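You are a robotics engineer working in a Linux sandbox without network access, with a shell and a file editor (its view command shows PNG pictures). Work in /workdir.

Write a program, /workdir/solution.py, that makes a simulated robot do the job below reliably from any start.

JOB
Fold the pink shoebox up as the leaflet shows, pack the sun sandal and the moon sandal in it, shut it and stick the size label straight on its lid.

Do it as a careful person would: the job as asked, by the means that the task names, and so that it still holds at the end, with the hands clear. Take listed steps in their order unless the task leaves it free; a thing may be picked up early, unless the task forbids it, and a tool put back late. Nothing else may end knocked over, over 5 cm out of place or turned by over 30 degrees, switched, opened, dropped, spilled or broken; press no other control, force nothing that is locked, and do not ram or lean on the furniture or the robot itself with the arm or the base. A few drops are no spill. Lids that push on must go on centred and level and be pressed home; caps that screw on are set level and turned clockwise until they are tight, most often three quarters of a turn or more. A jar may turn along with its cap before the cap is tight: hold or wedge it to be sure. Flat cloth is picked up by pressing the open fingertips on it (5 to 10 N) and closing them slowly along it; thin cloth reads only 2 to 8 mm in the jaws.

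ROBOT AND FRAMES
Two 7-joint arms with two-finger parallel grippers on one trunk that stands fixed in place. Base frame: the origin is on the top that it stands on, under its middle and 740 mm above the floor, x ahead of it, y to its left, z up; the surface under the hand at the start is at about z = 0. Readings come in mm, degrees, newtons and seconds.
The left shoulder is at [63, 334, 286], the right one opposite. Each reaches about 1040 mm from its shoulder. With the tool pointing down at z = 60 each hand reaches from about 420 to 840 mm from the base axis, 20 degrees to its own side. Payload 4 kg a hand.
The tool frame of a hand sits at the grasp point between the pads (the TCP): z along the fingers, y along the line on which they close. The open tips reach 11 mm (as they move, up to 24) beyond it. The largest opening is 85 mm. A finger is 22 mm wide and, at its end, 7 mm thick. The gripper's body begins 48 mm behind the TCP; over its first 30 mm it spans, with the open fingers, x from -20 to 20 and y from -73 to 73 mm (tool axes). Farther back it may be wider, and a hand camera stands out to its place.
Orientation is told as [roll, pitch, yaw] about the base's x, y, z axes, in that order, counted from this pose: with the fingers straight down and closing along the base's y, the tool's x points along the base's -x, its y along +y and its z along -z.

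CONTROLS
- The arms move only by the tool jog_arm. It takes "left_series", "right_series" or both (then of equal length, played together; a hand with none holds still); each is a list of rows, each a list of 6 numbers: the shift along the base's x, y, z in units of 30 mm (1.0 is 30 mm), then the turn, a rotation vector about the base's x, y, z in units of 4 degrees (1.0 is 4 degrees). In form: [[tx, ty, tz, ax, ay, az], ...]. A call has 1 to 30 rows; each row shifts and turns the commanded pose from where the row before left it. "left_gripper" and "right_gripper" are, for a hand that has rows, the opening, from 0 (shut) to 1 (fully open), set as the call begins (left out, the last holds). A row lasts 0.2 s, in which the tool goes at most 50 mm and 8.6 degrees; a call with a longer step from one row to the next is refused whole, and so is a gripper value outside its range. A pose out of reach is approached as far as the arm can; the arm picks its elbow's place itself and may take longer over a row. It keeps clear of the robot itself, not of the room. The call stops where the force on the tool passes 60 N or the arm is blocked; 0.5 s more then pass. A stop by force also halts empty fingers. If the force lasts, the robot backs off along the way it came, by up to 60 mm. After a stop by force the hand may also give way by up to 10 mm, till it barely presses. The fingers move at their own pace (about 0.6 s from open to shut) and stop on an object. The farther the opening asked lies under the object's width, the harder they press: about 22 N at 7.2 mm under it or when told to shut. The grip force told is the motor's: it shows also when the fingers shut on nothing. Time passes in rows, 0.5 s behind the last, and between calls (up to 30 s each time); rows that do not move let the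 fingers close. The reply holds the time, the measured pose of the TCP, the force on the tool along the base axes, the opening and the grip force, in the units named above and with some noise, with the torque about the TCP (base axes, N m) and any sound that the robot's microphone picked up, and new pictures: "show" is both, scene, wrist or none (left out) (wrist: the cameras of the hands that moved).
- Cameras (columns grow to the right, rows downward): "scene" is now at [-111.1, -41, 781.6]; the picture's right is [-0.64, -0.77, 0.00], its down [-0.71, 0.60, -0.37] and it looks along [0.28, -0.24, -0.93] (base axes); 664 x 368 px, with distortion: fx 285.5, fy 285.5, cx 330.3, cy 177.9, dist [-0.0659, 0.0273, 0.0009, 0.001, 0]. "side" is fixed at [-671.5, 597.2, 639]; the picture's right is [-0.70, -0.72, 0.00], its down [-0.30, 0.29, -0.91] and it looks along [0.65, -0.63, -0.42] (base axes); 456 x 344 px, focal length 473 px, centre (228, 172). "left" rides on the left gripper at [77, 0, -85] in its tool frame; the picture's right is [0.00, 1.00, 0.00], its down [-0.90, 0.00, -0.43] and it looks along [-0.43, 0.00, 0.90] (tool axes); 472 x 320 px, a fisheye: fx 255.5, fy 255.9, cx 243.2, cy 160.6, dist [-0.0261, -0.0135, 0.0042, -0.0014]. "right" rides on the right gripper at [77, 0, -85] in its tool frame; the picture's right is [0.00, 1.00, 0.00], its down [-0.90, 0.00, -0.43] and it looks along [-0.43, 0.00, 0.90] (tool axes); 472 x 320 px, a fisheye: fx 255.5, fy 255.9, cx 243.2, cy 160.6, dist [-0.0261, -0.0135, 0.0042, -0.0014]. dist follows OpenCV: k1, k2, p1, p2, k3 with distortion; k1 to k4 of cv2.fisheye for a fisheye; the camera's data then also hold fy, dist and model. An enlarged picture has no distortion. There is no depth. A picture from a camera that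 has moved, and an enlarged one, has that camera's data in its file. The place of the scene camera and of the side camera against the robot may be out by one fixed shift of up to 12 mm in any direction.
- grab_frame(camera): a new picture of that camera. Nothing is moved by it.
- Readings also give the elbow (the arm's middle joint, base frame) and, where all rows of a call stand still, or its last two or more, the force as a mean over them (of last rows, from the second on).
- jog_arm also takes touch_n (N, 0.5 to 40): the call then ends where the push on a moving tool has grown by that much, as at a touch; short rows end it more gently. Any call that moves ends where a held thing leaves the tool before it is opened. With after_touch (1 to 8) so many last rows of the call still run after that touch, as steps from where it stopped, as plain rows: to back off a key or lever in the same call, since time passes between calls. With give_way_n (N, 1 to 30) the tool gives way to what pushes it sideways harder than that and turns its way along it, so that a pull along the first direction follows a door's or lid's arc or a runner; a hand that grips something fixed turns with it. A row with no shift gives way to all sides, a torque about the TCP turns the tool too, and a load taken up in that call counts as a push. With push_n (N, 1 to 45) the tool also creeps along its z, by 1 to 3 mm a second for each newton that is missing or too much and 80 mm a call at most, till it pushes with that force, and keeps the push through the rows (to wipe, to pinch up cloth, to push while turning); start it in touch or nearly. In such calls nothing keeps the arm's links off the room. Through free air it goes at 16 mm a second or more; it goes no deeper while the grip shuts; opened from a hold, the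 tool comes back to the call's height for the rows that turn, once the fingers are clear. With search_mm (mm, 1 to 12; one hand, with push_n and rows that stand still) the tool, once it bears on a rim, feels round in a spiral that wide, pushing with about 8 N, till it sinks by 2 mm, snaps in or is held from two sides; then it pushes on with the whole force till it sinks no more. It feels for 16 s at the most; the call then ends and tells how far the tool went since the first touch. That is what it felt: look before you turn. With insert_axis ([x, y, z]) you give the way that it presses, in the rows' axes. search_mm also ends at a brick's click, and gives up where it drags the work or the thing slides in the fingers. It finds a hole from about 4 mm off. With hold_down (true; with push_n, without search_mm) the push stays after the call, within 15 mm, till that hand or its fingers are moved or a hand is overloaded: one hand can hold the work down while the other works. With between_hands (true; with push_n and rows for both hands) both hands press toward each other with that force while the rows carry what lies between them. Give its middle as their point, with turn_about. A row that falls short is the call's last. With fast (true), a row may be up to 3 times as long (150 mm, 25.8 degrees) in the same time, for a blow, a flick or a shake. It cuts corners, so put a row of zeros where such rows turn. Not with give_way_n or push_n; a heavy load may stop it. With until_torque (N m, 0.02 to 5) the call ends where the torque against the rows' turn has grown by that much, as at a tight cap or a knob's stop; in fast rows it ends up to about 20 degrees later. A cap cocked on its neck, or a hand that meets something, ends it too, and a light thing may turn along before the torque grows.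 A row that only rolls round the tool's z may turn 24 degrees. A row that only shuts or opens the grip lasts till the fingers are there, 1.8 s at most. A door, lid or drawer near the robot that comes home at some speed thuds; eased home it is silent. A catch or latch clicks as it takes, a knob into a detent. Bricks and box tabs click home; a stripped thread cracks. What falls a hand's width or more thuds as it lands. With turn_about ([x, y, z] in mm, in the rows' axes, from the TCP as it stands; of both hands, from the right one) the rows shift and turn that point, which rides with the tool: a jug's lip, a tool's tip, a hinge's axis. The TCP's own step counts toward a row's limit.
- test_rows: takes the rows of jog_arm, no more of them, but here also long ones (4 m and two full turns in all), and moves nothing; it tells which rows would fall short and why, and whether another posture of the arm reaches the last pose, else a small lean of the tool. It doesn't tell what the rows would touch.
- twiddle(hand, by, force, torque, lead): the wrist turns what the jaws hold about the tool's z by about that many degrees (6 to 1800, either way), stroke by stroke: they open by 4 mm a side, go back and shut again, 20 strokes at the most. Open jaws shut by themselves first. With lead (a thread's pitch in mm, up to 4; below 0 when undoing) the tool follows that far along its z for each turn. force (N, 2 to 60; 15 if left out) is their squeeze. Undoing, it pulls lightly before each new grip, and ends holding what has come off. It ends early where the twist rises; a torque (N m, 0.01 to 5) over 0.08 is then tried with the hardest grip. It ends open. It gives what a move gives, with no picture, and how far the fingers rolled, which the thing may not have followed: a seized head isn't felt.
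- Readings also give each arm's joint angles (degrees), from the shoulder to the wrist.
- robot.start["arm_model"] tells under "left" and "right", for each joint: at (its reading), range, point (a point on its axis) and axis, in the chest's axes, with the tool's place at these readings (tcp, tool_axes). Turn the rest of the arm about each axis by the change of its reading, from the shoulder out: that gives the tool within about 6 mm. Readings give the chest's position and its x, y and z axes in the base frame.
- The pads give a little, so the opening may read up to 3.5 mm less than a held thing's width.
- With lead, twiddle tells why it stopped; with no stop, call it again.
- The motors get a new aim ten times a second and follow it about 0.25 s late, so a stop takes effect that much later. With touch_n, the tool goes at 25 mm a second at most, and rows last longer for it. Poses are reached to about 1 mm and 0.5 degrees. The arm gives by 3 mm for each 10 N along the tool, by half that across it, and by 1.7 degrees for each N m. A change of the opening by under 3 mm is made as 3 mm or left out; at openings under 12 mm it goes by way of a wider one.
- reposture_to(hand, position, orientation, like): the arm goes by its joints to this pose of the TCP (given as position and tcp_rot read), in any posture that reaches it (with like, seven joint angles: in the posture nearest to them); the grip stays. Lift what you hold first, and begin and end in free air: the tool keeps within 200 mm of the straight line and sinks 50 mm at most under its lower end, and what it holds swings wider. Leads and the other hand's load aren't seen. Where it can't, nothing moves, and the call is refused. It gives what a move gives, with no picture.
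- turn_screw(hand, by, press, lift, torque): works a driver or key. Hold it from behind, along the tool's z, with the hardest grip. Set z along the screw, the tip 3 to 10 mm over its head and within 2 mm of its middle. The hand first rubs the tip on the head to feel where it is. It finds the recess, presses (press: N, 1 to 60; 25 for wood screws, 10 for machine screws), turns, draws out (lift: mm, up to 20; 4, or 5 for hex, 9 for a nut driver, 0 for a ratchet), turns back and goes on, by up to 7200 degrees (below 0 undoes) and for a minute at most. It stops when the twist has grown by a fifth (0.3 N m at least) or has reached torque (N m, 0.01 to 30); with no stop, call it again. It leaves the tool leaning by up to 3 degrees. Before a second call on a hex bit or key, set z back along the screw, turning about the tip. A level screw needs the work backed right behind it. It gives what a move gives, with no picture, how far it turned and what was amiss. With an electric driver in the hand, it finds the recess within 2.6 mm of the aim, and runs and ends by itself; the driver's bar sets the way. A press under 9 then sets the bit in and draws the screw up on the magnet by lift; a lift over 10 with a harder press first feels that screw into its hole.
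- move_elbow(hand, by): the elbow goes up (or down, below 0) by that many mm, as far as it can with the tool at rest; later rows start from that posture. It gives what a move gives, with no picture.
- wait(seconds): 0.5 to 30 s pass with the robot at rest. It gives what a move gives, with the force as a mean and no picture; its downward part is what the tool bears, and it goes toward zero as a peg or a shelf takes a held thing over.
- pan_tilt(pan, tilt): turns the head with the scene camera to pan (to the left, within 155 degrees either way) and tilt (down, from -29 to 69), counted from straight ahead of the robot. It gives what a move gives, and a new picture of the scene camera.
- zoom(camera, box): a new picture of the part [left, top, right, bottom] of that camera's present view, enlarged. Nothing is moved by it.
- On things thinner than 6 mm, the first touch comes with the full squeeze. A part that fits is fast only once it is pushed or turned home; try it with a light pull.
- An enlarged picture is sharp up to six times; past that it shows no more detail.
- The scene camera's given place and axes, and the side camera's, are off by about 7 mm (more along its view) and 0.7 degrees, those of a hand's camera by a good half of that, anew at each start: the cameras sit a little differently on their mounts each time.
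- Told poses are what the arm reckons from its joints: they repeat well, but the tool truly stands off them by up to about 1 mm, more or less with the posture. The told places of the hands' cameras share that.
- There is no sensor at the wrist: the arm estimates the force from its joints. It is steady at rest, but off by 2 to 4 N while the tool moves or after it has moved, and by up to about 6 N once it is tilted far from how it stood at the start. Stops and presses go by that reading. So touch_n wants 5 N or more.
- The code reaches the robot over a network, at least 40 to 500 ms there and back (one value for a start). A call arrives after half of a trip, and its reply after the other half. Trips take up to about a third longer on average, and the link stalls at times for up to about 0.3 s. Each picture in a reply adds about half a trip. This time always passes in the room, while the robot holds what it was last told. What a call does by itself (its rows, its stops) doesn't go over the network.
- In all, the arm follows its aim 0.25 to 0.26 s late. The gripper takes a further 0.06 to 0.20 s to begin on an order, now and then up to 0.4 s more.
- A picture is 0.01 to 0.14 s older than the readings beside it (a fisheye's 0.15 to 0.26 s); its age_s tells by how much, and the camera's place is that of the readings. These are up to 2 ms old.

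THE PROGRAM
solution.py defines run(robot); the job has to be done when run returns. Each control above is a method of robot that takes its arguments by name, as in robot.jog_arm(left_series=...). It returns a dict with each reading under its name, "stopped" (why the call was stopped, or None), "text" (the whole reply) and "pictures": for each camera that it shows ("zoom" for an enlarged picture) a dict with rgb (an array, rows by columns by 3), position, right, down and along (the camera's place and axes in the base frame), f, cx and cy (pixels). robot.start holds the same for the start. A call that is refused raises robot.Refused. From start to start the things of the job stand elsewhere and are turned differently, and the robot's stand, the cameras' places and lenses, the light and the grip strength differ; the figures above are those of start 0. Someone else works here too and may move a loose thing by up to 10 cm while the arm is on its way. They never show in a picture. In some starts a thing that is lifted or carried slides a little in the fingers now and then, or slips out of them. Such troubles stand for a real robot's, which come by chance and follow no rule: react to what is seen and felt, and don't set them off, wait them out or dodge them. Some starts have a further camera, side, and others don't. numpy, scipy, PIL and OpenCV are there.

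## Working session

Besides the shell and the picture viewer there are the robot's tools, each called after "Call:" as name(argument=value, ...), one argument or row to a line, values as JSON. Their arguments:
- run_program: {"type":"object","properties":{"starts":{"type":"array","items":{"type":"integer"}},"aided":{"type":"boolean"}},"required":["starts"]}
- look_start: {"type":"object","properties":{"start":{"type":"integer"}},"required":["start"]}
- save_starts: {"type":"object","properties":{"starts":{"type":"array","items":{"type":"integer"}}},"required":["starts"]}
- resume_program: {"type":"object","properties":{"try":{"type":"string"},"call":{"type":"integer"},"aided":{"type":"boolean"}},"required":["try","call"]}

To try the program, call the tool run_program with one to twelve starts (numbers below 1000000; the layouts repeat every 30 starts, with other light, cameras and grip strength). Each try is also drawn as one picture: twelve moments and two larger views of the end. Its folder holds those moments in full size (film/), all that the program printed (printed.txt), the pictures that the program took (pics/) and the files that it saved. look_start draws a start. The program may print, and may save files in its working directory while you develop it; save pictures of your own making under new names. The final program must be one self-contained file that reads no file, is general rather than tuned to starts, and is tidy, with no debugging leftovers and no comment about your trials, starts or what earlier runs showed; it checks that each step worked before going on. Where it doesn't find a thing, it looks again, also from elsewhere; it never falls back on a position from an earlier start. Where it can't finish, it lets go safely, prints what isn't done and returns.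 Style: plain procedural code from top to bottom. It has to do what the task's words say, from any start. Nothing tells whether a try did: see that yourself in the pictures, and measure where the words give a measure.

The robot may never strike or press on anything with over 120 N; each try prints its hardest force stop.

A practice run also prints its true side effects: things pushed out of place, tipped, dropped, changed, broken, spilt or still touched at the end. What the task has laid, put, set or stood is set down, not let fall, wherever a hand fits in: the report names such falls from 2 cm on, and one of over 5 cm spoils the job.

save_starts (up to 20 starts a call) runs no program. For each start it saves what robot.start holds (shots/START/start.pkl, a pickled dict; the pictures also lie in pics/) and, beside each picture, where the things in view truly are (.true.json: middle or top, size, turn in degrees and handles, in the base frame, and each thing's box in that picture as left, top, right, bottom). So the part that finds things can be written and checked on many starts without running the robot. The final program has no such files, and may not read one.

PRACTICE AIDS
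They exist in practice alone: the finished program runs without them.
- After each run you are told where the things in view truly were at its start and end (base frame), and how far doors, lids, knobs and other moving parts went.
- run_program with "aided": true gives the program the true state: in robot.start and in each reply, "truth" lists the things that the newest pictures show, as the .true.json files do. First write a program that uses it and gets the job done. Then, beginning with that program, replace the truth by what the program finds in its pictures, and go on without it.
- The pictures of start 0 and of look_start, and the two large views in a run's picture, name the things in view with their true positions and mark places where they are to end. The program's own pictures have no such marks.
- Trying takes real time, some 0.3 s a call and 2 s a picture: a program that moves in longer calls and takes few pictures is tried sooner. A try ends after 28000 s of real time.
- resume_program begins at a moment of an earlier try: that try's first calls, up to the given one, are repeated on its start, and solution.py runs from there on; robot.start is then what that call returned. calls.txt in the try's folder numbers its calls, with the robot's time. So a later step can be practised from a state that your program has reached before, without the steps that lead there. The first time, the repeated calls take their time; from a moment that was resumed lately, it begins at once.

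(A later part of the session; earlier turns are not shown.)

```bash
cd /workdir && cat src/a_geo.py src/b_arm.py
```

```text
"""Fold the pink shoebox, pack the two sandals, shut the lid and stick the size label on it.

Lengths are in mm and angles in degrees. A pose is a pair (position, axes as columns).
The box's own frame has u along the front wall, v toward the lid's hinge and z up.
"""
import itertools

import cv2
import numpy as np
from scipy import ndimage
from scipy.spatial.transform import Rotation

# Everything that is known so far: the robot, its last readings and what has been seen.
WORLD = {}

X, Y, Z = np.eye(3)
HANDS = ('left', 'right')
OTHER = {'left': 'right', 'right': 'left'}


# ---------------------------------------------------------------- geometry

def vec(*values):
    return np.array(values, float)


def unit(v):
    return np.asarray(v, float) / np.linalg.norm(v)


def sin(angle):
    return np.sin(np.radians(angle))


def cos(angle):
    return np.cos(np.radians(angle))


def wrap(angle):
    return (angle + 180) % 360 - 180


def heading(v):
    return float(np.degrees(np.arctan2(v[1], v[0])))


def turn(axis, angle):
    return Rotation.from_rotvec(unit(axis) * np.radians(angle)).as_matrix()


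def angle_between(a, b):
    return float(np.degrees(np.arccos(np.clip((np.sum(a * b) - 1) / 2, -1, 1))))


def level_pose(x, y, yaw, z=0.0):
    return vec(x, y, z), turn(Z, yaw)


def compose(a, b):
    return a[0] + a[1] @ b[0], a[1] @ b[1]


def inverse(a):
    return -a[1].T @ a[0], a[1].T


def place(pose, points):
    return pose[0] + np.asarray(points, float) @ pose[1].T


def shifted(pose, by):
    return pose[0] + by, pose[1]


def backed(pose, by):
    """The tool pose drawn back along the fingers."""
    return pose[0] - by * pose[1][:, 2], pose[1]


def swung(point, axis, angle):
    """The motion that turns things about an axis through a point."""
    axes = turn(axis, angle)
    return point - axes @ point, axes


def blend(a, b, share):
    twist = Rotation.from_matrix(b[1] @ a[1].T).as_rotvec()
    return a[0] + share * (b[0] - a[0]), Rotation.from_rotvec(share * twist).as_matrix() @ a[1]


def rectangle(x0, x1, y0, y1):
    return np.array([(x0, y0), (x1, y0), (x1, y1), (x0, y1)], float)


def at_height(outline, z):
    return np.c_[outline, np.full(len(outline), z)]


def outward_normals(outline):
    edges = np.roll(outline, -1, 0) - outline
    normals = np.c_[edges[:, 1], -edges[:, 0]] / np.linalg.norm(edges, axis=1)[:, None]
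    return normals * np.sign(np.sum(normals * (outline - outline.mean(0)), 1))[:, None]


def prism(pose, outline, low, high):
    """A solid: a convex outline in the pose's x-y plane, drawn out along its z."""
    outline = np.asarray(outline, float)
    normals = outward_normals(outline)
    return {'pose': pose, 'outline': outline, 'normals': normals,
            'offsets': np.sum(normals * outline, 1), 'low': low, 'high': high}


def distance_to(solid, points):
    local = (points.reshape(-1, 3) - solid['pose'][0]) @ solid['pose'][1]
    side = (solid['normals'] @ local[:, :2].T - solid['offsets'][:, None]).max(0)
    cap = np.maximum(solid['low'] - local[:, 2], local[:, 2] - solid['high'])
    outside = np.hypot(np.maximum(side, 0), np.maximum(cap, 0))
    return (outside + np.minimum(np.maximum(side, cap), 0)).reshape(points.shape[:-1])


ORIGIN = level_pose(0, 0, 0)


# ---------------------------------------------------------------- the blank

CARD = 1.6
WALL_V, WALL_TOP, SIDE_U, EAR_U, WING_U = 60.0, 128.0, 88.2, 86.0, 80.0
ROLL_U, INNER_U, INNER_END, TUCK_V, TUCK_END = 156.3, 161.0, 227.5, 245.7, 309.0


def blank_panels():
    """Each panel's parent, a point on its crease, the crease's axis and its outline when flat."""
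    panels = {
        'base': (None, (0, 0), X, rectangle(-SIDE_U, SIDE_U, -WALL_V, WALL_V)),
        'front': ('base', (0, -WALL_V), -X, rectangle(-EAR_U, EAR_U, -127.6, -WALL_V)),
        'back': ('base', (0, WALL_V), X, rectangle(-EAR_U, EAR_U, WALL_V, WALL_TOP)),
        'lid': ('back', (0, WALL_TOP), X, rectangle(-WING_U, WING_U, WALL_TOP, TUCK_V)),
        'tuck': ('lid', (0, TUCK_V), X,
                 [(-76, TUCK_V), (76, TUCK_V), (76, 289), (70, 303), (56, TUCK_END),
                  (-56, TUCK_END), (-70, 303), (-76, 289)]),
    }
    ear = np.array([(EAR_U, 62), (137.5, 62), (141.5, 66), (141.5, 111), (117.5, 125), (EAR_U, 126.5)])
    wing = np.array([(WING_U, 131.5), (88, 132.5), (98, 136.5), (110, 143.5), (124, 158),
                     (139.6, 180.5), (139.6, 221), (WING_U, 242)])
    inner = np.array([(INNER_U, -58), (INNER_END, -55), (INNER_END, 55), (INNER_U, 58)])
    for side in (1, -1):
        axis = -side * Y
        panels['front ear', side] = ('front', (side * EAR_U, 0), axis, ear * (side, -1))
        panels['back ear', side] = ('back', (side * EAR_U, 0), axis, ear * (side, 1))
        panels['outer', side] = ('base', (side * SIDE_U, 0), axis,
                                 rectangle(SIDE_U, ROLL_U, -61, 61) * (side, 1))
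        panels['rim', side] = (('outer', side), (side * ROLL_U, 0), axis,
                               rectangle(ROLL_U, INNER_U, -58, 58) * (side, 1))
        panels['inner', side] = (('rim', side), (side * INNER_U, 0), axis, inner * (side, 1))
        panels['wing', side] = ('lid', (side * WING_U, 0), axis, wing * (side, 1))
    return {name: (parent, vec(*point, CARD / 2), axis, np.array(outline, float))
            for name, (parent, point, axis, outline) in panels.items()}


PANELS = blank_panels()


def panel_poses(folds, pose=ORIGIN):
    """For each panel, the motion from where it lies in the flat blank to where it is."""
    poses = {'base': pose}
    for name, (parent, point, axis, _) in PANELS.items():
        if parent:
            poses[name] = compose(poses[parent], swung(point, axis, folds[name]))
    return poses


def box_solids(changes=None, without=()):
    """The panels that stand off the table, as they are or with some folds changed."""
    if 'box' not in WORLD:
        return []
    poses = panel_poses({**WORLD['folds'], **(changes or {})}, WORLD['box'])
    return [prism(poses[name], PANELS[name][3], 0, CARD) for name in PANELS
            if name not in without and place(poses[name], at_height(PANELS[name][3], 0))[:, 2].max() > 6]


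# ---------------------------------------------------------------- the arms

SIDE = {'left': 1, 'right': -1}
SHOULDER = {'left': vec(60, 330, 285.7), 'right': vec(60, -330, 285.7)}
UPPER_ARM, FOREARM, HAND = 420.8, 314.4, 309.5
JOINT_HIGH = vec(175, 126, 175, 145, 175, 117, 175)
JOINT_LOW = vec(-175, -126, -175, 12, -175, -117, -175)
DOWN = np.diag([-1.0, 1.0, -1.0])
HEAD = vec(-110, 0, 790)
MAST = [prism(ORIGIN, [(52 * cos(a), 52 * sin(a)) for a in range(0, 360, 45)], 0, 85),
        prism(ORIGIN, rectangle(-120, 75, -34, 34), 80, 115),
        prism((vec(-5, 0, 100), turn(Y, -12)), rectangle(-25, 25, -25, 25), 0, 720),
        prism(ORIGIN, rectangle(-260, -50, -105, 105), 730, 950)]
FINGER_BALLS, HAND_BALLS = 4, 20


def tip_reach(opening):
    """How far the fingertips stand beyond the TCP."""
    return np.sqrt(57.5 ** 2 - (opening / 2 - 5.7) ** 2) - 33.0


def tool_axes(along, across):
    """Tool axes with the fingers pointing along one direction and closing across another."""
    z = unit(along)
    y = unit(across - z * (across @ z))
    return np.c_[np.cross(y, z), y, z]


def tip_at(point, axes, opening=0.0, x=0.0, y=0.0):
    """The tool pose that puts a spot on the end of the fingers at a point."""
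    return point - axes @ vec(x, y, tip_reach(opening)), axes


def hand_balls(opening):
    """Balls (x, y, z, radius) in the tool frame that cover the hand, the fingers first."""
    pairs = [(0, opening / 2 + 2, 10, 12), (0, opening / 2 + 8, -15, 15), (0, opening / 4 + 30, -42, 18),
             (0, 50, -66, 21), (0, 22, -88, 25), (58, 28, -155, 27)]
    singles = [(0, 0, -74, 22), (0, 0, -124, 41), (-42, 0, -103, 23), (82, 0, -101, 21),
               (0, 0, -170, 40), (0, 0, -215, 40), (0, 0, -260, 48), (0, 0, -HAND, 58)]
    return np.array([(x, s * y, z, r) for x, y, z, r in pairs for s in (1, -1)] + singles, float)


def about_z(a):
    c, s, o = np.cos(a), np.sin(a), np.zeros_like(a)
    return np.stack([c, -s, o, s, c, o, o, o, o + 1], -1).reshape(np.shape(a) + (3, 3))


def about_y(a):
    c, s, o = np.cos(a), np.sin(a), np.zeros_like(a)
    return np.stack([c, o, s, o, o + 1, o, -s, o, c], -1).reshape(np.shape(a) + (3, 3))


def forward(hand, joints):
    """Elbow, wrist, TCP, tool axes and joint axes for any number of postures."""
    s, a = SIDE[hand], np.radians(joints)
    frames = [about_z(-s * a[..., 0])]
    for i in range(1, 7):
        frames.append(frames[-1] @ (about_y(a[..., i]) if i % 2 else about_z(s * a[..., i])))
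    elbow = SHOULDER[hand] + UPPER_ARM * frames[1][..., 2]
    wrist = elbow + FOREARM * frames[3][..., 2]
    spindles = [f[..., 1] if i % 2 else (s if i else -s) * f[..., 2] for i, f in enumerate(frames)]
    return elbow, wrist, wrist + HAND * frames[6][..., 2], frames[6] * (-1, -1, 1), np.stack(spindles, -2)


def postures(hand, position, axes, twist, flip):
    """Joint angles for tool poses, given the upper arm's twist and the way the wrist bends."""
    s = SIDE[hand]
    w = position - HAND * axes[..., 2] - SHOULDER[hand]
    a4 = np.arccos(np.clip((np.sum(w * w, -1) - UPPER_ARM ** 2 - FOREARM ** 2)
                           / (2 * UPPER_ARM * FOREARM), -1, 1))
    a3 = np.full_like(a4, s * np.radians(twist))
    x, y = FOREARM * np.sin(a4) * np.cos(a3), FOREARM * np.sin(a4) * np.sin(a3)
    z = UPPER_ARM + FOREARM * np.cos(a4)
    a2 = np.arccos(np.clip(w[..., 2] / np.hypot(x, z), -1, 1)) - np.arctan2(x, z)
    a1 = np.arctan2(w[..., 1], w[..., 0]) - np.arctan2(y, x * np.cos(a2) + z * np.sin(a2))
    rest = np.swapaxes(about_z(a1) @ about_y(a2) @ about_z(a3) @ about_y(a4), -1, -2) @ (axes * (-1, -1, 1))
    a5 = np.arctan2(flip * rest[..., 1, 2], flip * rest[..., 0, 2])
    a6 = flip * np.arccos(np.clip(rest[..., 2, 2], -1, 1))
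    a7 = np.arctan2(flip * rest[..., 2, 1], -flip * rest[..., 2, 0])
    return wrap(np.degrees(np.stack([-s * a1, a2, s * a3, a4, s * a5, a6, s * a7], -1)))


def follow(hand, joints, position, axes):
    """The postures that small jogs to these poses lead to, and by how much they miss them."""
    for _ in range(2):
        elbow, wrist, tcp, now, spindles = forward(hand, joints)
        pivots = np.stack([np.broadcast_to(SHOULDER[hand], tcp.shape)] * 3 + [elbow] + [wrist] * 3, 1)
        jacobian = np.concatenate([np.cross(spindles, tcp[:, None] - pivots) / 300, spindles], 2)
        error = np.c_[(position - tcp) / 300, np.cross(now, axes, axis=1).sum(2) / 2]
        square = np.swapaxes(jacobian, 1, 2) @ jacobian + 1e-4 * np.eye(6)
        joints = joints + np.degrees(jacobian @ np.linalg.solve(square, error[..., None]))[..., 0]
    return joints, 300 * np.linalg.norm(error, axis=1)


def arm_balls(hand, joints, opening=85.0):
    """Centres and radii of balls that cover the hand, the arm and what the hand carries."""
    elbow, wrist, tcp, axes, _ = forward(hand, joints)
    local = np.vstack([hand_balls(opening), WORLD['load'][hand]])
    riding = tcp[..., None, :] + local[:, :3] @ np.swapaxes(axes, -1, -2)
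    links = [wrist + share * (elbow - wrist) for share in (0.25, 0.5, 0.75, 1)]
    links += [elbow + share * (SHOULDER[hand] - elbow) for share in (0.2, 0.4, 0.6, 0.8, 1)]
    links += [np.broadcast_to(SHOULDER[hand] - drop * Z, tcp.shape) for drop in (70, 130, 190, 250)]
    centres = np.concatenate([riding[..., :HAND_BALLS, :], np.stack(links, -2), riding[..., HAND_BALLS:, :]], -2)
    radii = np.r_[local[:HAND_BALLS, 3], 45, 46, 52, 68, 56, 50, 50, 56, 66, 54, 52, 52, 52, local[HAND_BALLS:, 3]]
    return centres, radii


def gap_between(a, b):
    """The least gap between each set of balls in a and all the balls in b."""
    others = b[0].reshape(-1, 3)
    squares = np.sum(a[0] ** 2, -1)[..., None] + np.sum(others ** 2, 1) - 2 * a[0] @ others.T
    gaps = np.sqrt(np.maximum(squares, 0)) - np.resize(b[1], len(others))
    return (gaps.min(-1) - a[1]).min(-1)


def clearance(balls, card, fingers_touch):
    """The least room that each posture leaves; card may be passed more closely than hard things."""
    centres, radii = balls
    own, loose = slice(HAND_BALLS + 5, HAND_BALLS + 13), np.r_[:HAND_BALLS + 7, HAND_BALLS + 13:len(radii)]
    far = np.r_[:HAND_BALLS, HAND_BALLS + 13:len(radii)]
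    room = gap_between((centres[..., far, :], radii[far]), (centres.reshape(-1, len(radii), 3)[0, own][3:], radii[own][3:]))
    body = slice(FINGER_BALLS, HAND_BALLS + 4)
    room = np.minimum(room, (centres[..., body, 2] - radii[body]).min(-1) + 8)
    for solid in MAST + list(WORLD['solids'].values()):
        room = np.minimum(room, (distance_to(solid, centres[..., loose, :]) - radii[loose]).min(-1))
    near = np.r_[FINGER_BALLS if fingers_touch else 0:HAND_BALLS + 2, HAND_BALLS + 13:len(radii)]
    for solid in card:
        room = np.minimum(room, (distance_to(solid, centres[..., near, :]) - radii[near]).min(-1) + 12)
    return room


# ---------------------------------------------------------------- moving

def note(reply):
    if 'left_position' in reply:
        WORLD['reading'] = reply
    WORLD['clicks'] += any(line.startswith('heard') and 'click' in line for line in reply.get('text', '').split('\n'))
    return reply


def reading(hand, name):
    return np.array(WORLD['reading'][f'{hand}_{name}'], float)


def tool_pose(hand):
    axes = Rotation.from_euler('xyz', reading(hand, 'tcp_rot'), degrees=True).as_matrix() @ DOWN
    return reading(hand, 'position'), axes


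def pause(seconds):
    note(WORLD['robot'].wait(seconds=seconds))


def jog_rows(start, poses, step):
    rows = []
    for pose in poses:
        shift = pose[0] - start[0]
        twist = np.degrees(Rotation.from_matrix(pose[1] @ start[1].T).as_rotvec())
        count = int(max(np.linalg.norm(shift) / step, np.linalg.norm(twist) / 8)) + 1
        rows += [(np.r_[shift / 30, twist / 4] / count, blend(start, pose, (i + 1) / count)) for i in range(count)]
        start = pose
    return rows


def move(hand, poses, step=25.0, opening=None, **options):
    """Jog a hand through poses, by at most step mm a row. Returns why it stopped early, if it did."""
    rows = jog_rows(WORLD['aim'][hand], poses, step)
    grip = {} if opening is None else {f'{hand}_gripper': opening / 85}
    while rows:
        series = {f'{hand}_series': [row.tolist() for row, _ in rows[:30]]}
        stopped = note(WORLD['robot'].jog_arm(**series, **grip, **options))['stopped']
        grip = {}
        if stopped:
            WORLD['aim'][hand] = tool_pose(hand)
            if 'held thing' not in stopped or len(WORLD['load'][hand]):
                return stopped
            done = int(np.argmin([np.linalg.norm(pose[0] - tool_pose(hand)[0]) for _, pose in rows[:30]]))
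            rows = jog_rows(WORLD['aim'][hand], [pose for _, pose in rows[min(done + 1, len(rows) - 1):]], 45)
        else:
            WORLD['aim'][hand], rows = rows[:30][-1][1], rows[30:]
    if np.linalg.norm(WORLD['aim'][hand][0] - tool_pose(hand)[0]) > 20:
        WORLD['aim'][hand] = tool_pose(hand)
        return 'it fell short'
    return None


def set_opening(hand, opening):
    move(hand, [WORLD['aim'][hand]], opening=opening)


def joint_span(a, b):
    return np.abs((b - a) * (1.5, 1.5, 1, 1, 0.6, 0.8, 0.5)).max(-1)


def free_legs(hand, starts, ends, blocker, margin):
    """Which straight joint-space legs keep the margin from everything."""
    starts, ends = np.broadcast_arrays(np.atleast_2d(starts), np.atleast_2d(ends))
    count = int(joint_span(starts, ends).max() / 4) + 3
    free, card = np.ones(len(starts), bool), box_solids()
    for shares in (np.linspace(0, 1, 7)[1:], np.linspace(0, 1, count)[1:]):
        if free.any():
            joints = starts[free, None] + shares[:, None] * (ends - starts)[free, None]
            balls = arm_balls(hand, joints, float(reading(hand, 'opening')))
            room = np.minimum(clearance(balls, card, False), gap_between(balls, blocker))
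            free[free] = room.min(1) > margin
    return free


def route(hand, start, goal, other_joints, apart):
    """Postures that lead from start to goal past everything, or None."""
    if joint_span(start, goal) < 0.5:
        return []
    blocker = arm_balls(OTHER[hand], other_joints, float(reading(OTHER[hand], 'opening')))
    ends = arm_balls(hand, np.array([start, goal]), float(reading(hand, 'opening')))
    gaps = gap_between(ends, blocker)
    room = np.minimum(clearance(ends, box_solids(), False), gaps)
    if room[1] < 0 or gaps[1] < apart:
        return None
    margin = min(25.0, room.min() - 3)
    if free_legs(hand, start, goal, blocker, margin)[0]:
        return [goal]
    random = WORLD['random']
    for spread in (12, 25, 45):
        vias = start + random.uniform(0, 1, (120, 1)) * (goal - start) + random.normal(0, spread, (120, 7))
        vias = np.clip(vias - vec(0, spread / 2, 0, spread / 2, 0, 0, 0), JOINT_LOW + 8, JOINT_HIGH - 8)
        vias = vias[(vias[:, 1] > -25) & (np.abs(vias[:, 5]) > 12)]
        vias = vias[np.argsort(joint_span(start, vias) + joint_span(vias, goal))]
        out, back = free_legs(hand, start, vias, blocker, margin), free_legs(hand, goal, vias, blocker, margin)
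        if (out & back).any():
            return [vias[out & back][0], goal]
        for first in vias[out][:5] if back.any() and spread > 12 else ():
            joined = free_legs(hand, first, vias[back][:15], blocker, margin)
            if joined.any():
                return [first, vias[back][:15][joined][0], goal]
    return None


def reposture(hand, start, goal):
    """Go along a straight joint-space leg, in pieces over which the tool keeps near a line."""
    track = forward(hand, start + np.linspace(0, 1, 11)[:, None] * (goal - start))[2]
    bulge = np.linalg.norm(track - np.linspace(track[0], track[-1], 11), axis=1).max()
    if bulge > 110 or track[:, 2].min() < min(track[0, 2], track[-1, 2]) - 30:
        reposture(hand, start, (start + goal) / 2)
        reposture(hand, (start + goal) / 2, goal)
        return
    position, axes = forward(hand, goal)[2:4]
    orientation = Rotation.from_matrix(axes @ DOWN).as_euler('xyz', degrees=True)
    note(WORLD['robot'].reposture_to(hand=hand, position=position.tolist(),
                                     orientation=orientation.tolist(), like=goal.tolist()))
    WORLD['aim'][hand] = position, axes


def rests(hand):
    """Ways for a hand that has nothing to do: stay, or wait high up and out of the head's view."""
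    now = reading(hand, 'joint angles')
    joints = np.array([now] + [(swing, lean, 0, bend, 0, min(110, 180 - lean - bend), np.clip(now[6], -150, 150))
                               for swing in range(-160, 161, 20) for lean, bend in ((5, 90), (20, 70), (-15, 95))])
    centres, radii = arm_balls(hand, joints)
    room = clearance((centres, radii), box_solids(), False)
    costs = 0.15 * joint_span(now, joints) + np.maximum(0, 60 - room)
    costs[0] = 0
    if 'box' in WORLD:
        sight = np.linspace(HEAD, WORLD['box'][0], 10), np.linspace(0, 200, 10)
        costs += 0.5 * np.maximum(0, -gap_between((centres[:, :HAND_BALLS + 7], radii[:HAND_BALLS + 7]), sight))
    return [{'hand': hand, 'joints': joints[i], 'balls': (centres[i:i + 1], radii), 'cost': costs[i]}
            for i in np.argsort(costs) if i == 0 or room[i] > 25]


def itinerary(goals):
    """Legs that bring both arms to their goal postures, one arm at a time, or None."""
    orders = [[(hand, goals[hand]), (OTHER[hand], goals[OTHER[hand]])] for hand in HANDS]
    for hand in HANDS:
        busy = arm_balls(OTHER[hand], np.linspace(reading(OTHER[hand], 'joint angles'), goals[OTHER[hand]], 6))
        aside = [rest['joints'] for rest in rests(hand) if gap_between(rest['balls'], busy).min() > 70]
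        orders += [[(hand, joints), (OTHER[hand], goals[OTHER[hand]]), (hand, goals[hand])] for joints in aside[:1]]
    for order in orders:
        now, legs = {hand: reading(hand, 'joint angles') for hand in HANDS}, []
        for hand, goal in order:
            settled = joint_span(now[OTHER[hand]], goals[OTHER[hand]]) < 0.5
            stops = route(hand, now[hand], goal, now[OTHER[hand]], 0 if settled else 45)
            if stops is None:
                break
            legs += [(hand, a, b) for a, b in zip([now[hand]] + stops, stops)]
            now[hand] = goal
        else:
            return legs
    return None


def way(poses, opening=0.0, cost=0.0, hands=HANDS, touch=True, **details):
    """One manner of doing a stroke: the tool poses from its start in free air to its end."""
    return {'poses': poses, 'opening': opening, 'cost': cost, 'hands': hands, 'touch': touch, **details}


def evenly(poses, count):
    """Positions and axes at even steps along a list of poses."""
    positions = np.array([pose[0] for pose in poses + poses[-1:]])
    turns = Rotation.from_matrix(np.array([pose[1] for pose in poses + poses[-1:]]))
    twists = (turns[1:] * turns[:-1].inv()).as_rotvec()
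    lengths = np.linalg.norm(np.diff(positions, axis=0), axis=1) + 200 * np.linalg.norm(twists, axis=1) + 1e-6
    marks = np.interp(np.linspace(0, lengths.sum(), count), np.r_[0, np.cumsum(lengths)], np.arange(len(positions)))
    index = np.minimum(marks.astype(int), len(poses) - 1)
    share = (marks - index)[:, None]
    return (positions[index] + share * (positions[index + 1] - positions[index]),
            (Rotation.from_rotvec(share * twists[index]) * turns[index]).as_matrix())


def options(hand, ways, frame, card, from_here=False):
    """The ways that this hand can go through, each with a posture to start in, the best first."""
    ways = [w for w in ways if hand in w['hands']]
    if not ways:
        return []
    count = int(np.clip(max(len(jog_rows(w['poses'][0], w['poses'], 30)) for w in ways[:3]), 3, 70))
    tracks = [evenly([compose(frame, pose) for pose in w['poses']], count) for w in ways]
    positions, axes = np.array([t[0] for t in tracks]), np.array([t[1] for t in tracks])
    now = reading(hand, 'joint angles')
    seeds = [np.tile(now, (len(ways), 1))] if from_here else [
        postures(hand, positions[:, 0], axes[:, 0], twist, flip)
        for twist in (0, 30, -30, 65, -65) for flip in (1, -1)]
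    index, joints = np.tile(np.arange(len(ways)), len(seeds)), np.concatenate(seeds)[:, None]
    for i in range(count):
        reached, miss = follow(hand, joints[:, -1], positions[index, i], axes[index, i])
        good = ((miss < 10) & (np.abs(reached - joints[:, -1]).max(1) < 35)
                & np.all((reached > JOINT_LOW + 2) & (reached < JOINT_HIGH - 2), 1))
        index, joints = index[good], np.concatenate([joints, reached[:, None]], 1)[good]
    if not len(index):
        return []
    joints = joints[:, 1:]
    centres, radii = arm_balls(hand, joints, ways[0]['opening'])
    room = clearance((centres, radii), card, ways[0]['touch']).min(1)
    slack = np.minimum(joints - JOINT_LOW, JOINT_HIGH - joints).min(1)
    costs = (np.array([w['cost'] for w in ways])[index] + np.maximum(0, 35 - room)
             + np.maximum(0, vec(15, 15, 15, 6, 25, 12, 25) - slack).sum(1) + 0.1 * np.abs(joints[:, 0, 2])
             + np.maximum(0, 20 - np.abs(joints[..., 5]).min(1)) + 0.06 * joint_span(now, joints[:, 0]))
    return [{**ways[index[i]], 'hand': hand, 'joints': joints[i, 0], 'last': joints[i, -1], 'room': room[i],
             'balls': (centres[i], radii), 'cost': costs[i]} for i in np.argsort(costs) if room[i] > 8]


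def pairings(ways, helps=None, frame=ORIGIN, card=None, help_card=None):
    """Pairs of a way for one hand and a way for the other that keep clear of each other, the best first."""
    card = box_solids() if card is None else card
    found = []
    for hand in HANDS:
        works = options(hand, ways, frame, card)[:60]
        if not works:
            continue
        helpers = rests(OTHER[hand]) if helps is None else options(
            OTHER[hand], helps, frame, card if help_card is None else help_card)[:250]
        if not helpers:
            continue
        middles = np.array([h['balls'][0][len(h['balls'][0]) // 2] for h in helpers]), helpers[0]['balls'][1]
        for work in works:
            if len(found) > 5 and work['cost'] + helpers[0]['cost'] > sorted(f[0] for f in found)[5]:
                break
            rough = gap_between(middles, (work['balls'][0][::3], work['balls'][1]))
            ranks = np.array([h['cost'] for h in helpers]) + np.maximum(0, 45 - rough)
            for i in [i for i in np.argsort(ranks) if rough[i] > 12][:4]:
                gap = gap_between(helpers[i]['balls'], work['balls']).min()
                if gap > 12:
                    found.append((work['cost'] + helpers[i]['cost'] + max(0, 45 - gap), work, helpers[i]))
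                    break
    return sorted(found, key=lambda pairing: pairing[0])


def get_ready(found):
    """Bring both hands to the start of the best pairing that can be reached. Returns its two ways."""
    for _, work, helper in found[:8]:
        legs = itinerary({w['hand']: w['joints'] for w in (work, helper)})
        if legs is None:
            continue
        try:
            for leg in legs:
                reposture(*leg)
        except WORLD['robot'].Refused:
            continue
        return work, helper
    raise RuntimeError('the hands find no way to the work')
```

```bash
cd /workdir && cat src/d_fold.py src/e_pack.py
```

```text
# ---------------------------------------------------------------- strokes on the box

def on_box(poses):
    return [compose(WORLD['box'], pose) for pose in poses]


def leg(poses, step=25.0, opening=None, rest=0.0, bear=None, then=None):
    """A part of a stroke: poses to go through, mm a row, the opening set at its start, seconds held at its end."""
    return {'poses': poses, 'step': step, 'opening': opening, 'rest': rest, 'bear': bear, 'then': then}


def stroke(acts, cost=0.0, **details):
    """A way made of acts, each a list of legs; the two hands take turns, act by act."""
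    legs = [part for act in acts for part in act]
    poses = [pose for part in legs for pose in part['poses']]
    return way(poses, max(part['opening'] or 0 for part in legs), cost, acts=acts, **details)


def sprung(angle):
    """The angle that a crease springs back to after it has been held at this one."""
    return angle * (0.4 + 0.00145 * abs(angle))


def standing_on(point, axes):
    """The pose in which the shut fingertips just touch a level surface at a point."""
    return tip_at(point + Z * (np.abs(axes[2, :2]) @ (11, 6.5)), axes)


def hold_ways(spots, push=None):
    """Ways to press the card down at one of the spots; the fingers are stiffest against a push along their x."""
    ways = []
    for (rank, spot), spin, tilt in itertools.product(enumerate(spots), range(0, 360, 30), (0, 15, -15, 28, -28, 40, -40)):
        axes = turn(Z, spin) @ turn(Y, tilt) @ DOWN
        pose = standing_on(vec(*spot, CARD)[:3], axes)
        askew = 0 if push is None else abs(axes[:, 1] @ push)
        acts = [[leg([backed(pose, 90), shifted(pose, 3 * Z)], opening=0, then=hold_down)],
                [leg([shifted(pose, 28 * Z), backed(shifted(pose, 28 * Z), 75)])]]
        ways.append(stroke(acts, 3 * rank + abs(tilt) / 8 + 12 * askew, touch=len(spot) > 2, tag=(spot, spin, tilt)))
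    return ways


def press_down(hand, force, **options):
    for _ in range(4):
        still = {f'{hand}_series': [[0] * 6] * 8}
        if not note(WORLD['robot'].jog_arm(**still, push_n=force, insert_axis=[0, 0, -1], **options))['stopped']:
            break
    WORLD['aim'][hand] = tool_pose(hand)


def set_tabs(hand):
    """Press on the wall's top with the palm; the tabs snap in as the jaws let the wall go."""
    clicks = WORLD['clicks']
    for force in (40, 45, 45):
        set_opening(hand, 7.5)
        pause(0.5)
        press_down(hand, force)
        peek('   pressed ' + st(hand), (hand,))
        set_opening(hand, 13)
        peek('   opened ' + st(hand) + str(WORLD['clicks']), (hand,))
        if WORLD['clicks'] > clicks:
            break


def hold_down(hand):
    press_down(hand, 18, hold_down=True)


def bear_on(hand, toward, idle):
    """Push on until the fingers bear firmly on the card's edge. Returns how much farther that took them."""
    extra = np.zeros(3)
    while np.linalg.norm(extra) < 9:
        lack = 11 - (idle - reading(hand, 'contact_force')) @ toward
        if lack >= 1: log('   lack', round(lack, 1))
        if lack < 1:
            break
        step = min(4.0, 0.7 * lack + 0.5) * toward
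        move(hand, [shifted(WORLD['aim'][hand], step)], 5)
        extra += step
    return extra


def run_legs(hand, legs):
    extra = np.zeros(3)
    for i, part in enumerate(legs):
        idle = reading(hand, 'contact_force')
        poses = [shifted(pose, extra * np.clip(2 - k / 4, 0, 1)) for k, pose in enumerate(on_box(part['poses']))]
        move(hand, poses, part['step'], part['opening'])
        extra = np.zeros(3) if part['bear'] is None else bear_on(hand, WORLD['box'][1] @ part['bear'], idle)
        if part['rest']:
            pause(part['rest'])
        if part['then']:
            part['then'](hand)
        if WORLD.get('verbose'): peek(f'   {i} ' + st(hand), ('scene', hand))


def perform(job):
    work, holder = get_ready(pairings(job['ways'], job['holds'], WORLD['box'], job['card'], job['swept']))
    for held, worked in itertools.zip_longest(holder.get('acts', []), work['acts'], fillvalue=[]):
        run_legs(holder['hand'], held)
        run_legs(work['hand'], worked)
    WORLD['aim'] = {hand: tool_pose(hand) for hand in HANDS}
    WORLD['folds'].update(job['after'])


def job_of(ways, holds, after, touched=(), passing=()):
    """A piece of work: its ways, the ways to hold the box for it, and the card that each hand has to avoid."""
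    swept = box_solids() + [solid for folds in passing for solid in box_solids(folds, set(PANELS) - set(touched))]
    return {'ways': ways, 'holds': holds, 'after': after, 'card': box_solids(without=touched), 'swept': swept}


def pusher(push, spin, tilt=0.0, lean=0.0):
    """Axes for shut fingers that push along a level direction with their narrow side, tips ahead by tilt."""
    across = np.cross(Z, push)
    return turn(push, lean) @ tool_axes(sin(tilt) * push - cos(tilt) * Z, spin * across)


def edge_at(point, axes, push):
    """The pose that puts the lowest spot of the fingertips' leading edge at a point."""
    return tip_at(point + Z * 6.5 * abs(axes[2, 1]), axes, x=11 * np.sign(axes[:, 0] @ push))


def arc_point(hinge, out, radius, angle):
    return hinge + radius * (cos(angle) * out + sin(angle) * Z)


def pry_legs(hinge, out, axes, length, angle, seconds, overhang=0.0):
    """Bear on a flat flap's edge, take it up to an angle, hold it there and ease it back."""
    def at(points):
        return [edge_at(point, axes, -out) for point in points]

    start = hinge + (length + 12) * out
    arc = [arc_point(hinge, out, length - np.interp(a, (0, 30, 90), (6, 8, 16)), a) - Z for a in np.r_[0:angle:10, angle]]
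    back = [arc_point(hinge, out, length - 14, a) for a in np.linspace(angle, sprung(angle) - 12, 4)[1:]]
    away = back[-1] + 22 * out
    return [leg(at([start + overhang * out + 85 * Z, start + overhang * out + 7 * Z, start + 7 * Z]), opening=0), leg(at([start - Z, arc[0]]), 5, bear=-out),
            leg(at(arc[1:]), 6, rest=seconds), leg(at(back + [away, away + (85 - away[2]) * Z]), 15)]


def pry_ways(hinges, out, turns):
    ways = []
    for hinge, spin, lean in itertools.product(hinges, (1, -1), (0, 12, -12, 25, -25)):
        axes = pusher(-out, spin, lean=lean)
        legs = [part for ahead, *arc in turns for part in pry_legs(hinge + ahead * out, out, axes, *arc)]
        ways.append(stroke([legs], abs(lean), tag=(spin, lean)))
    return ways


def pinch_on(name, folds, spot, out, spin, lean=0.0):
    """The pose, in the box's frame, in which the fingertips pinch a panel at a spot of the flat blank."""
    axes = turn(Z, lean) @ tool_axes(-out, spin * Z)
    return compose(panel_poses({**WORLD['folds'], **folds})[name], tip_at(vec(*spot, CARD / 2), axes))


LID = ('lid', 'tuck', ('wing', 1), ('wing', -1))


def front_wall_job(angle=159):
    ways = pry_ways([vec(u, -WALL_V, 0) for u in (35, -35)], -Y, [(0, 67.6, angle, 6)])
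    moving = ('front', ('front ear', 1), ('front ear', -1))
    return job_of(ways, hold_ways([(0, 35), (0, 20)], Y), {'front': sprung(angle)}, moving, [{'front': angle}])


def tuck_lift_job(angle=142):
    ways = pry_ways([vec(0, TUCK_V, 0)], Y, [(0, TUCK_END - TUCK_V, angle, 2)])
    return job_of(ways, hold_ways([(0, 150), (0, 170)], Y), {'tuck': sprung(angle)}, ['tuck'], [{'tuck': angle}])


def back_wall_job(angle=143):
    """Lead the lid by its tuck flap: lever it off the table, then push the wall up and over with it."""
    ways, start = [], WORLD['folds']['tuck']
    for spin, lean, lever in itertools.product((1, -1), (0, 15, -15, 30, -30), (30, 20)):
        def at(path):
            return [pinch_on('tuck', {'back': back, 'lid': slope - back, 'tuck': stand - slope},
                             (0, TUCK_END - 22), Y, spin, lean) for back, slope, stand in path]

        grip, low = at([(0, 0, start)]), start - lever
        tent = [(a, -np.degrees(np.arcsin(0.55 * sin(a))), low) for a in (0, 15, 30, 45)]
        end = at([(120, 45, 85), (sprung(angle) - 10, 32, 85)])
        legs = [leg([backed(grip[0], 70)] + grip, opening=40), leg(grip, opening=0),
                leg(at([(a, a, start + (88 - start) * a / 75) for a in (15, 30, 45, 60, 75)]), 15, rest=3),
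                leg(at([(a, a, low + 0.8 * a) for a in (60, 45, 30, 15, 0)]), 15), leg(at(tent), 4),
                leg(at([(65, -10, 70), (90, 15, 80), (120, 40, 85), (angle, 52, 85)]), 10, rest=5),
                leg(end, 12), leg(end[-1:], opening=45), leg([backed(end[-1], 60)])]
        ways.append(stroke([legs], abs(lean) / 2 + (30 - lever) / 2, tag=(spin, lean, lever)))
    moving = LID + ('back', ('back ear', 1), ('back ear', -1))
    after = {'back': sprung(angle) - 19, 'lid': -52, 'tuck': 50}
    return job_of(ways, hold_ways([(0, -15), (0, -28)], Y), after, moving, [{'back': angle, 'lid': 52 - angle, 'tuck': 30}])


def ear_job(wall, side, angle=148):
    name, end = (wall + ' ear', side), 1 if wall == 'back' else -1
    ways, start = [], WORLD['folds'][name]
    for spin, lean in itertools.product((1, -1), (0, 15, -15, 30, -30)):
        def at(angles):
            return [pinch_on(name, {name: a, wall: 88}, (side * 120, end * 104), end * Y, spin, lean) for a in angles]

        grip = shifted(*at([start]), 56 * end * (cos(WORLD['folds'][wall]) - cos(88)) * Y)
        back = at(np.linspace(angle, sprung(angle), 4)[1:])
        legs = [leg([backed(grip, 60), grip], opening=30), leg([grip], opening=0),
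                leg(at(np.r_[start:angle:15, angle]), 12, rest=3), leg(back, 12),
                leg(back[-1:], opening=30), leg([backed(back[-1], 60)])]
        ways.append(stroke([legs], abs(lean) / 2, tag=(spin, lean)))
    return job_of(ways, hold_ways([(-side * 45, 0), (-side * 125, 0)]), {name: sprung(angle)}, [name], [{name: angle}])


def side_of(side):
    return [(name, side) for name in ('outer', 'rim', 'inner')]


def side_crease_job(side):
    """Start the creases of a side: first the two at the wall's top, then the one at its foot."""
    roll = INNER_U - SIDE_U
    ways = pry_ways([vec(side * SIDE_U, 0, 0)], side * X, [(roll, INNER_END - SIDE_U - roll, 130, 1.5), (0, roll + 1, 86, 2, 45)])
    return job_of(ways, hold_ways([(-side * 40, 0)], X), dict(zip(side_of(side), (45, 0, 58))), side_of(side),
                  [dict(zip(side_of(side), (90, 0, 58)))])


def ear_holds(side):
    """Ways to hold the box by a back ear so that the back wall stands upright."""
    name, ways = ('back ear', side), []
    for spin, lean in itertools.product((1, -1), (0, 15, -15, 30, -30)):
        grip, held = (pinch_on(name, folds, (side * 116, 100), Y, spin, lean) for folds in ({}, {'back': 91}))
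        ways.append(stroke([[leg([backed(grip, 60), grip], opening=30), leg([grip], opening=0), leg([held], 8)],
                            [leg([held], opening=30), leg([backed(held, 60)])]], abs(lean) / 3, tag=(spin, lean)))
    return ways


def side_roll_job(side):
    """One finger stands the outer wall up while the other turns the inner wall down; the palm sets the tabs."""
    ways, out, start = [], side * X, WORLD['folds']['outer', side]
    for spin, lean, slant, end in itertools.product((1, -1), (0, 12, -12, 24, -24), (42, 36), (1, -1)):
        def at(point, tilt, lean, opening, below=0):
            """The outer finger's pad lies on a point and reaches so far beyond it."""
            axes = tool_axes(-sin(tilt) * out - cos(tilt) * Z, spin * out)
            return tip_at(point + below * axes[:, 2], axes @ turn(Y, spin * side * lean), opening, y=spin * opening / 2)

        def astride(height, opening):
            return at(hinge + (1 if opening > 8 else 1.4) * out + height * Z, 0, 30 * end, opening)

        hinge = vec(side * SIDE_U, 22 * end, 0)
        arc = [at(arc_point(hinge + gap * out, out, 73.5, a), slant, lean, 30, 10)
               for a, gap in zip(np.linspace(start, 90, 5), (13, 10, 8, 7, 7))]
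        upright = [at(hinge + out + height * Z, tilt, lean + (30 * end - lean) * (1 - tilt / slant), 30)
                   for tilt, height in ((30, 64), (20, 62), (10, 60), (0, 58))]
        legs = [leg([backed(arc[0], 70), arc[0]], 12, opening=30), leg(arc + upright + [astride(34, 30)], 8),
                leg([astride(30, 13), astride(22, 13), astride(19, 7.5)], 10, opening=13, then=set_tabs),
                leg([astride(110, 7.5)], 12, opening=30)]
        ways.append(stroke([legs], abs(lean) / 2 + 42 - slant, tag=(spin, lean, slant, end)))
    holds = ear_holds(-side) if WORLD['folds']['outer', -side] < 80 else hold_ways([(-side * 86, 0, 69.7)], X)
    return job_of(ways, holds, dict.fromkeys(side_of(side), 90), side_of(side), [dict(zip(side_of(side), (90, 0, 90)))])


def slide_box(goal):
    """Take the box by its front wall and slide it to another place."""
    ways, start = [], WORLD['box']
    for u, spin, lean, bow in itertools.product((35, -35), (1, -1), (0, 15, -15, 30, -30), (65,)):
        grip = pinch_on('front', {'front': 90}, (u, -92), -Y, spin, lean)
        poses = [shifted(compose(blend(start, goal, share), grip), bow*sin(180*share)*X) for share in np.linspace(0, 1, 10)]
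        ways.append(way([backed(poses[0], 70)] + poses + [backed(poses[-1], 70)], 40, abs(lean) / 2, tag=(u, spin, lean)))
    work, _ = get_ready(pairings(ways, card=[]))
    hand, poses = work['hand'], work['poses']
    move(hand, poses[:2], opening=40)
    set_opening(hand, 0)
    move(hand, poses[2:-1], 20)
    set_opening(hand, 40)
    move(hand, poses[-1:])
    WORLD['box'] = goal




def tuck_holds(side):
    """Ways to hold the lid, and the box with it, by the tuck flap."""
    ways = []
    for u, spin, lean, bend in itertools.product((45, 15), (1, -1), (0, 15, -15, 30, -30, 45, -45), (0, 15, -15)):
        grip = pinch_on('tuck', {}, (side * u, TUCK_END - 25), Y, spin, lean)
        grip = compose(swung(place(grip, Z * tip_reach(0)), X, bend), grip)
        ways.append(stroke([[leg([backed(grip, 70), grip], opening=45), leg([grip], opening=0)],
                            [leg([grip], opening=45), leg([backed(grip, 70)])]],
                           abs(lean) / 4 + abs(bend) + (45 - u) / 10, tag=(u, spin, lean, bend)))
    return ways


def wing_job(side, angle=162):
    """Hook a finger under a wing and take it over, while the other hand holds the lid."""
    name, out, ways = ('wing', side), side * X, []
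    lid, start = panel_poses(WORLD['folds'])['lid'], WORLD['folds']['wing', side]
    hinge = vec(side * WING_U, 200, CARD / 2)
    for spin, lean, tilt in itertools.product((1, -1), (30, 15, 45, 0), (38, 30)):
        def at(path):
            poses = []
            for radius, a in path:
                axes = pusher(-out, spin, np.interp(a, (60, 160), (tilt, 15))) @ turn(X, -spin * side * lean)
                poses.append(compose(lid, tip_at(arc_point(hinge, out, radius, a), axes, x=11 * np.sign(axes[:, 0] @ -out))))
            return poses

        under = at([(75, start - 20), (51, start - 24)])
        back = at([(48, a) for a in np.linspace(angle, sprung(angle) - 20, 5)[1:]])
        legs = [leg([backed(under[0], 70)] + under, opening=0),
                leg(at([(48, a) for a in np.r_[start - 10:angle:15, angle]]), 8, rest=5),
                leg(back + [backed(back[-1], 60)], 15)]
        ways.append(stroke([legs], abs(lean - 25) / 3 + 38 - tilt, tag=(spin, lean, tilt)))
    return job_of(ways, tuck_holds(-side), {name: sprung(angle) - 6}, [name], [{name: 90}, {name: angle}])


def touching(point, normal, axes, leading):
    """The pose in which shut fingertips rest on a surface, with their edge that faces one way over a point."""
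    corners = np.array([(x, y, 0) for x in (11, -11) for y in (6.5, -6.5)]) @ axes.T
    edge = axes[:, :2] @ ((11, 6.5) * np.clip(4 * leading @ axes[:, :2], -1, 1))
    return tip_at(point - edge - normal * ((corners - edge) @ normal).min(), axes)


def on_back(name, spot, folds, axes, leading, off=0.0):
    """The pose in which the fingertips touch the outer face of a panel."""
    panel = panel_poses({**WORLD['folds'], **folds})[name]
    return touching(place(panel, (*spot, -off)), -panel[1][:, 2], axes, leading)


def raise_lid_job():
    """A finger behind the tuck flap brings the lid up and forward."""
    ways, lid, tuck = [], WORLD['folds']['lid'], WORLD['folds']['tuck']
    for spin, lean, tilt in itertools.product((1, -1), (0, 15, -15, 30, -30), (20, 35)):
        def at(a, off=0.0):
            axes = pusher(-Y, spin, tilt - np.interp(a, (-50, 0), (0, 20)), lean)
            return on_back('tuck', (0, TUCK_V + 35), {'lid': a, 'tuck': tuck + min(20, (a - lid) / 2)}, axes, -Y, off)

        legs = [leg([backed(at(lid, 18), 60), at(lid, 18)], opening=0),
                leg([at(a) for a in np.linspace(lid, 56, 9)], 10, rest=3),
                leg([at(40), at(25), at(12, 8), backed(at(12, 8), 40)], 12)]
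        ways.append(stroke([legs], abs(lean) / 2 + (tilt - 20) / 5, tag=(spin, lean, tilt)))
    return job_of(ways, None, {'lid': 20, 'tuck': tuck}, LID)


def back_stops():
    """Ways to set the open fingers behind the back wall, so that the box cannot slide away."""
    ways = []
    for spin, lean, tilt in itertools.product((1, -1), (0, 20, -20, 40, -40), (10, 25, 45)):
        axes = pusher(-Y, spin, tilt, lean)
        stop = tip_at(vec(0, WALL_V + 1, 54 - 25 * sin(abs(lean))), axes, 50, x=11 * np.sign(axes[:, 0] @ -Y))
        near = shifted(stop, 15 * Y)
        acts = [[leg([backed(near, 80), near], opening=50), leg([stop], 6)], [leg([near, backed(near, 80)])]]
        ways.append(stroke(acts, abs(lean) / 3 + tilt / 8, tag=(spin, lean, tilt)))
    return ways


def tuck_in_job():
    """A finger on the tuck flap's back curls it under the lid and leads it in behind the front wall."""
    ways, lid, tuck = [], WORLD['folds']['lid'], WORLD['folds']['tuck']
    for spin, lean, tilt in itertools.product((1, -1), (0, 20, -20, 40, -40), (15, 30, 45)):
        def at(lid, tuck, off=0.0):
            edge = 1 if lid + tuck > 90 + tilt else -1
            return on_back('tuck', (0, TUCK_V + 33 - 11 * edge), {'lid': lid, 'tuck': tuck},
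                           pusher(Y, spin, tilt, lean), edge * Y, off)

        path = list(np.linspace((lid, tuck), (max(lid, 40), 122), 7)) + [(52, 122), (62, 118), (71, 107)]
        legs = [leg([backed(at(lid, tuck, 15), 70), at(lid, tuck, 15)], opening=0)] + [leg([at(*p) for p in path[i:i + 2]], 6) for i in range(0, 10, 2)]
        legs += [leg([at(71, 107, 20), backed(at(71, 107, 20), 70)], 10)]
        ways.append(stroke([legs], abs(lean) / 3 + abs(tilt - 20) / 5, tag=(spin, lean, tilt)))
    return job_of(ways, back_stops(), {'lid': 68, 'tuck': 100}, LID)


def press_lid_job():
    ways = []
    for spin, tilt in itertools.product(range(0, 360, 45), (0, 15, -15, 30, -30)):
        arc = [on_back('lid', (0, TUCK_V - 22), {'lid': a}, turn(Z, spin) @ turn(Y, tilt) @ DOWN, 0 * Y)
               for a in np.linspace(min(WORLD['folds']['lid'], 80) - 10, 88, 4)]
        legs = [leg([backed(arc[0], 40), arc[0]], opening=0), leg(arc, 5, then=lambda hand: press_down(hand, 15)),
                leg([shifted(arc[-1], 25 * Z), backed(arc[0], 40)], 10)]
        ways.append(stroke([legs], abs(tilt) / 2, tag=(spin, tilt)))
    return job_of(ways, None, {'lid': 90, 'tuck': 90}, LID)
# ---------------------------------------------------------------- the sandals

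SANDAL_BALLS = np.array([(x, 0, 14, 25) for x in (-42, -14, 14, 42)], float)


def sandal_grips():
    return [(tip_at(vec(-8, 0, 9 + 8 * sin(abs(lean))), turn(Y, lean) @ turn(Z, spin) @ DOWN, 40), abs(lean) / 3)
            for spin in (0, 180) for lean in (0, 15, -15, 30, -30, 45, -45)]


def carry(name, spots):
    """Take a sandal to the best of some spots, each a pose and a cost."""
    start, plans = WORLD['sandals'][name], []
    for hand, (grip, cost) in itertools.product(HANDS, sandal_grips()):
        pose = compose(start, grip)
        take = way([backed(pose, 80), pose, shifted(pose, 110 * Z)], 70, cost, (hand,), grip=grip)
        puts = [way([shifted(pose, 140 * spot[1][:, 2]), pose], 50, extra, (hand,), spot=spot)
                for spot, extra in spots for pose in [compose(spot, grip)]]
        best = [options(hand, ways, ORIGIN, [])[:1] for ways in ([take], puts)]
        if all(best):
            plans.append((best[0][0]['cost'] + best[1][0]['cost'], take, puts))
    _, take, puts = min(plans, key=lambda plan: plan[0])
    hand = get_ready(pairings([take]))[0]['hand']
    move(hand, take['poses'][:2], opening=70)
    set_opening(hand, 28)
    pause(0.5)
    move(hand, take['poses'][2:])
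    width = float(reading(hand, 'opening'))
    log('  width', width, reading(hand, 'contact_force'))
    WORLD['load'][hand] = np.c_[place(inverse(take['grip']), SANDAL_BALLS[:, :3]), SANDAL_BALLS[:, 3]]
    put = get_ready(pairings(puts, card=[]))[0]
    move(hand, put['poses'], 10)
    WORLD['load'][hand] = np.zeros((0, 4))
    peek('  put ' + st(hand), (hand,)); log(T[name + ' sandal'])
    set_opening(hand, width + 9)
    move(hand, put['poses'][:1], 10)
    WORLD['sandals'][name] = put['spot']


def beds(end):
    """Where a sandal is let go in the box: on its inner edge, so that the hand leans clear of the wall."""
    return [((vec(0, 27 if end > 0 else -22, 11), turn(X, 15 * end) @ turn(Z, yaw))) for yaw in (0, 180)]
```

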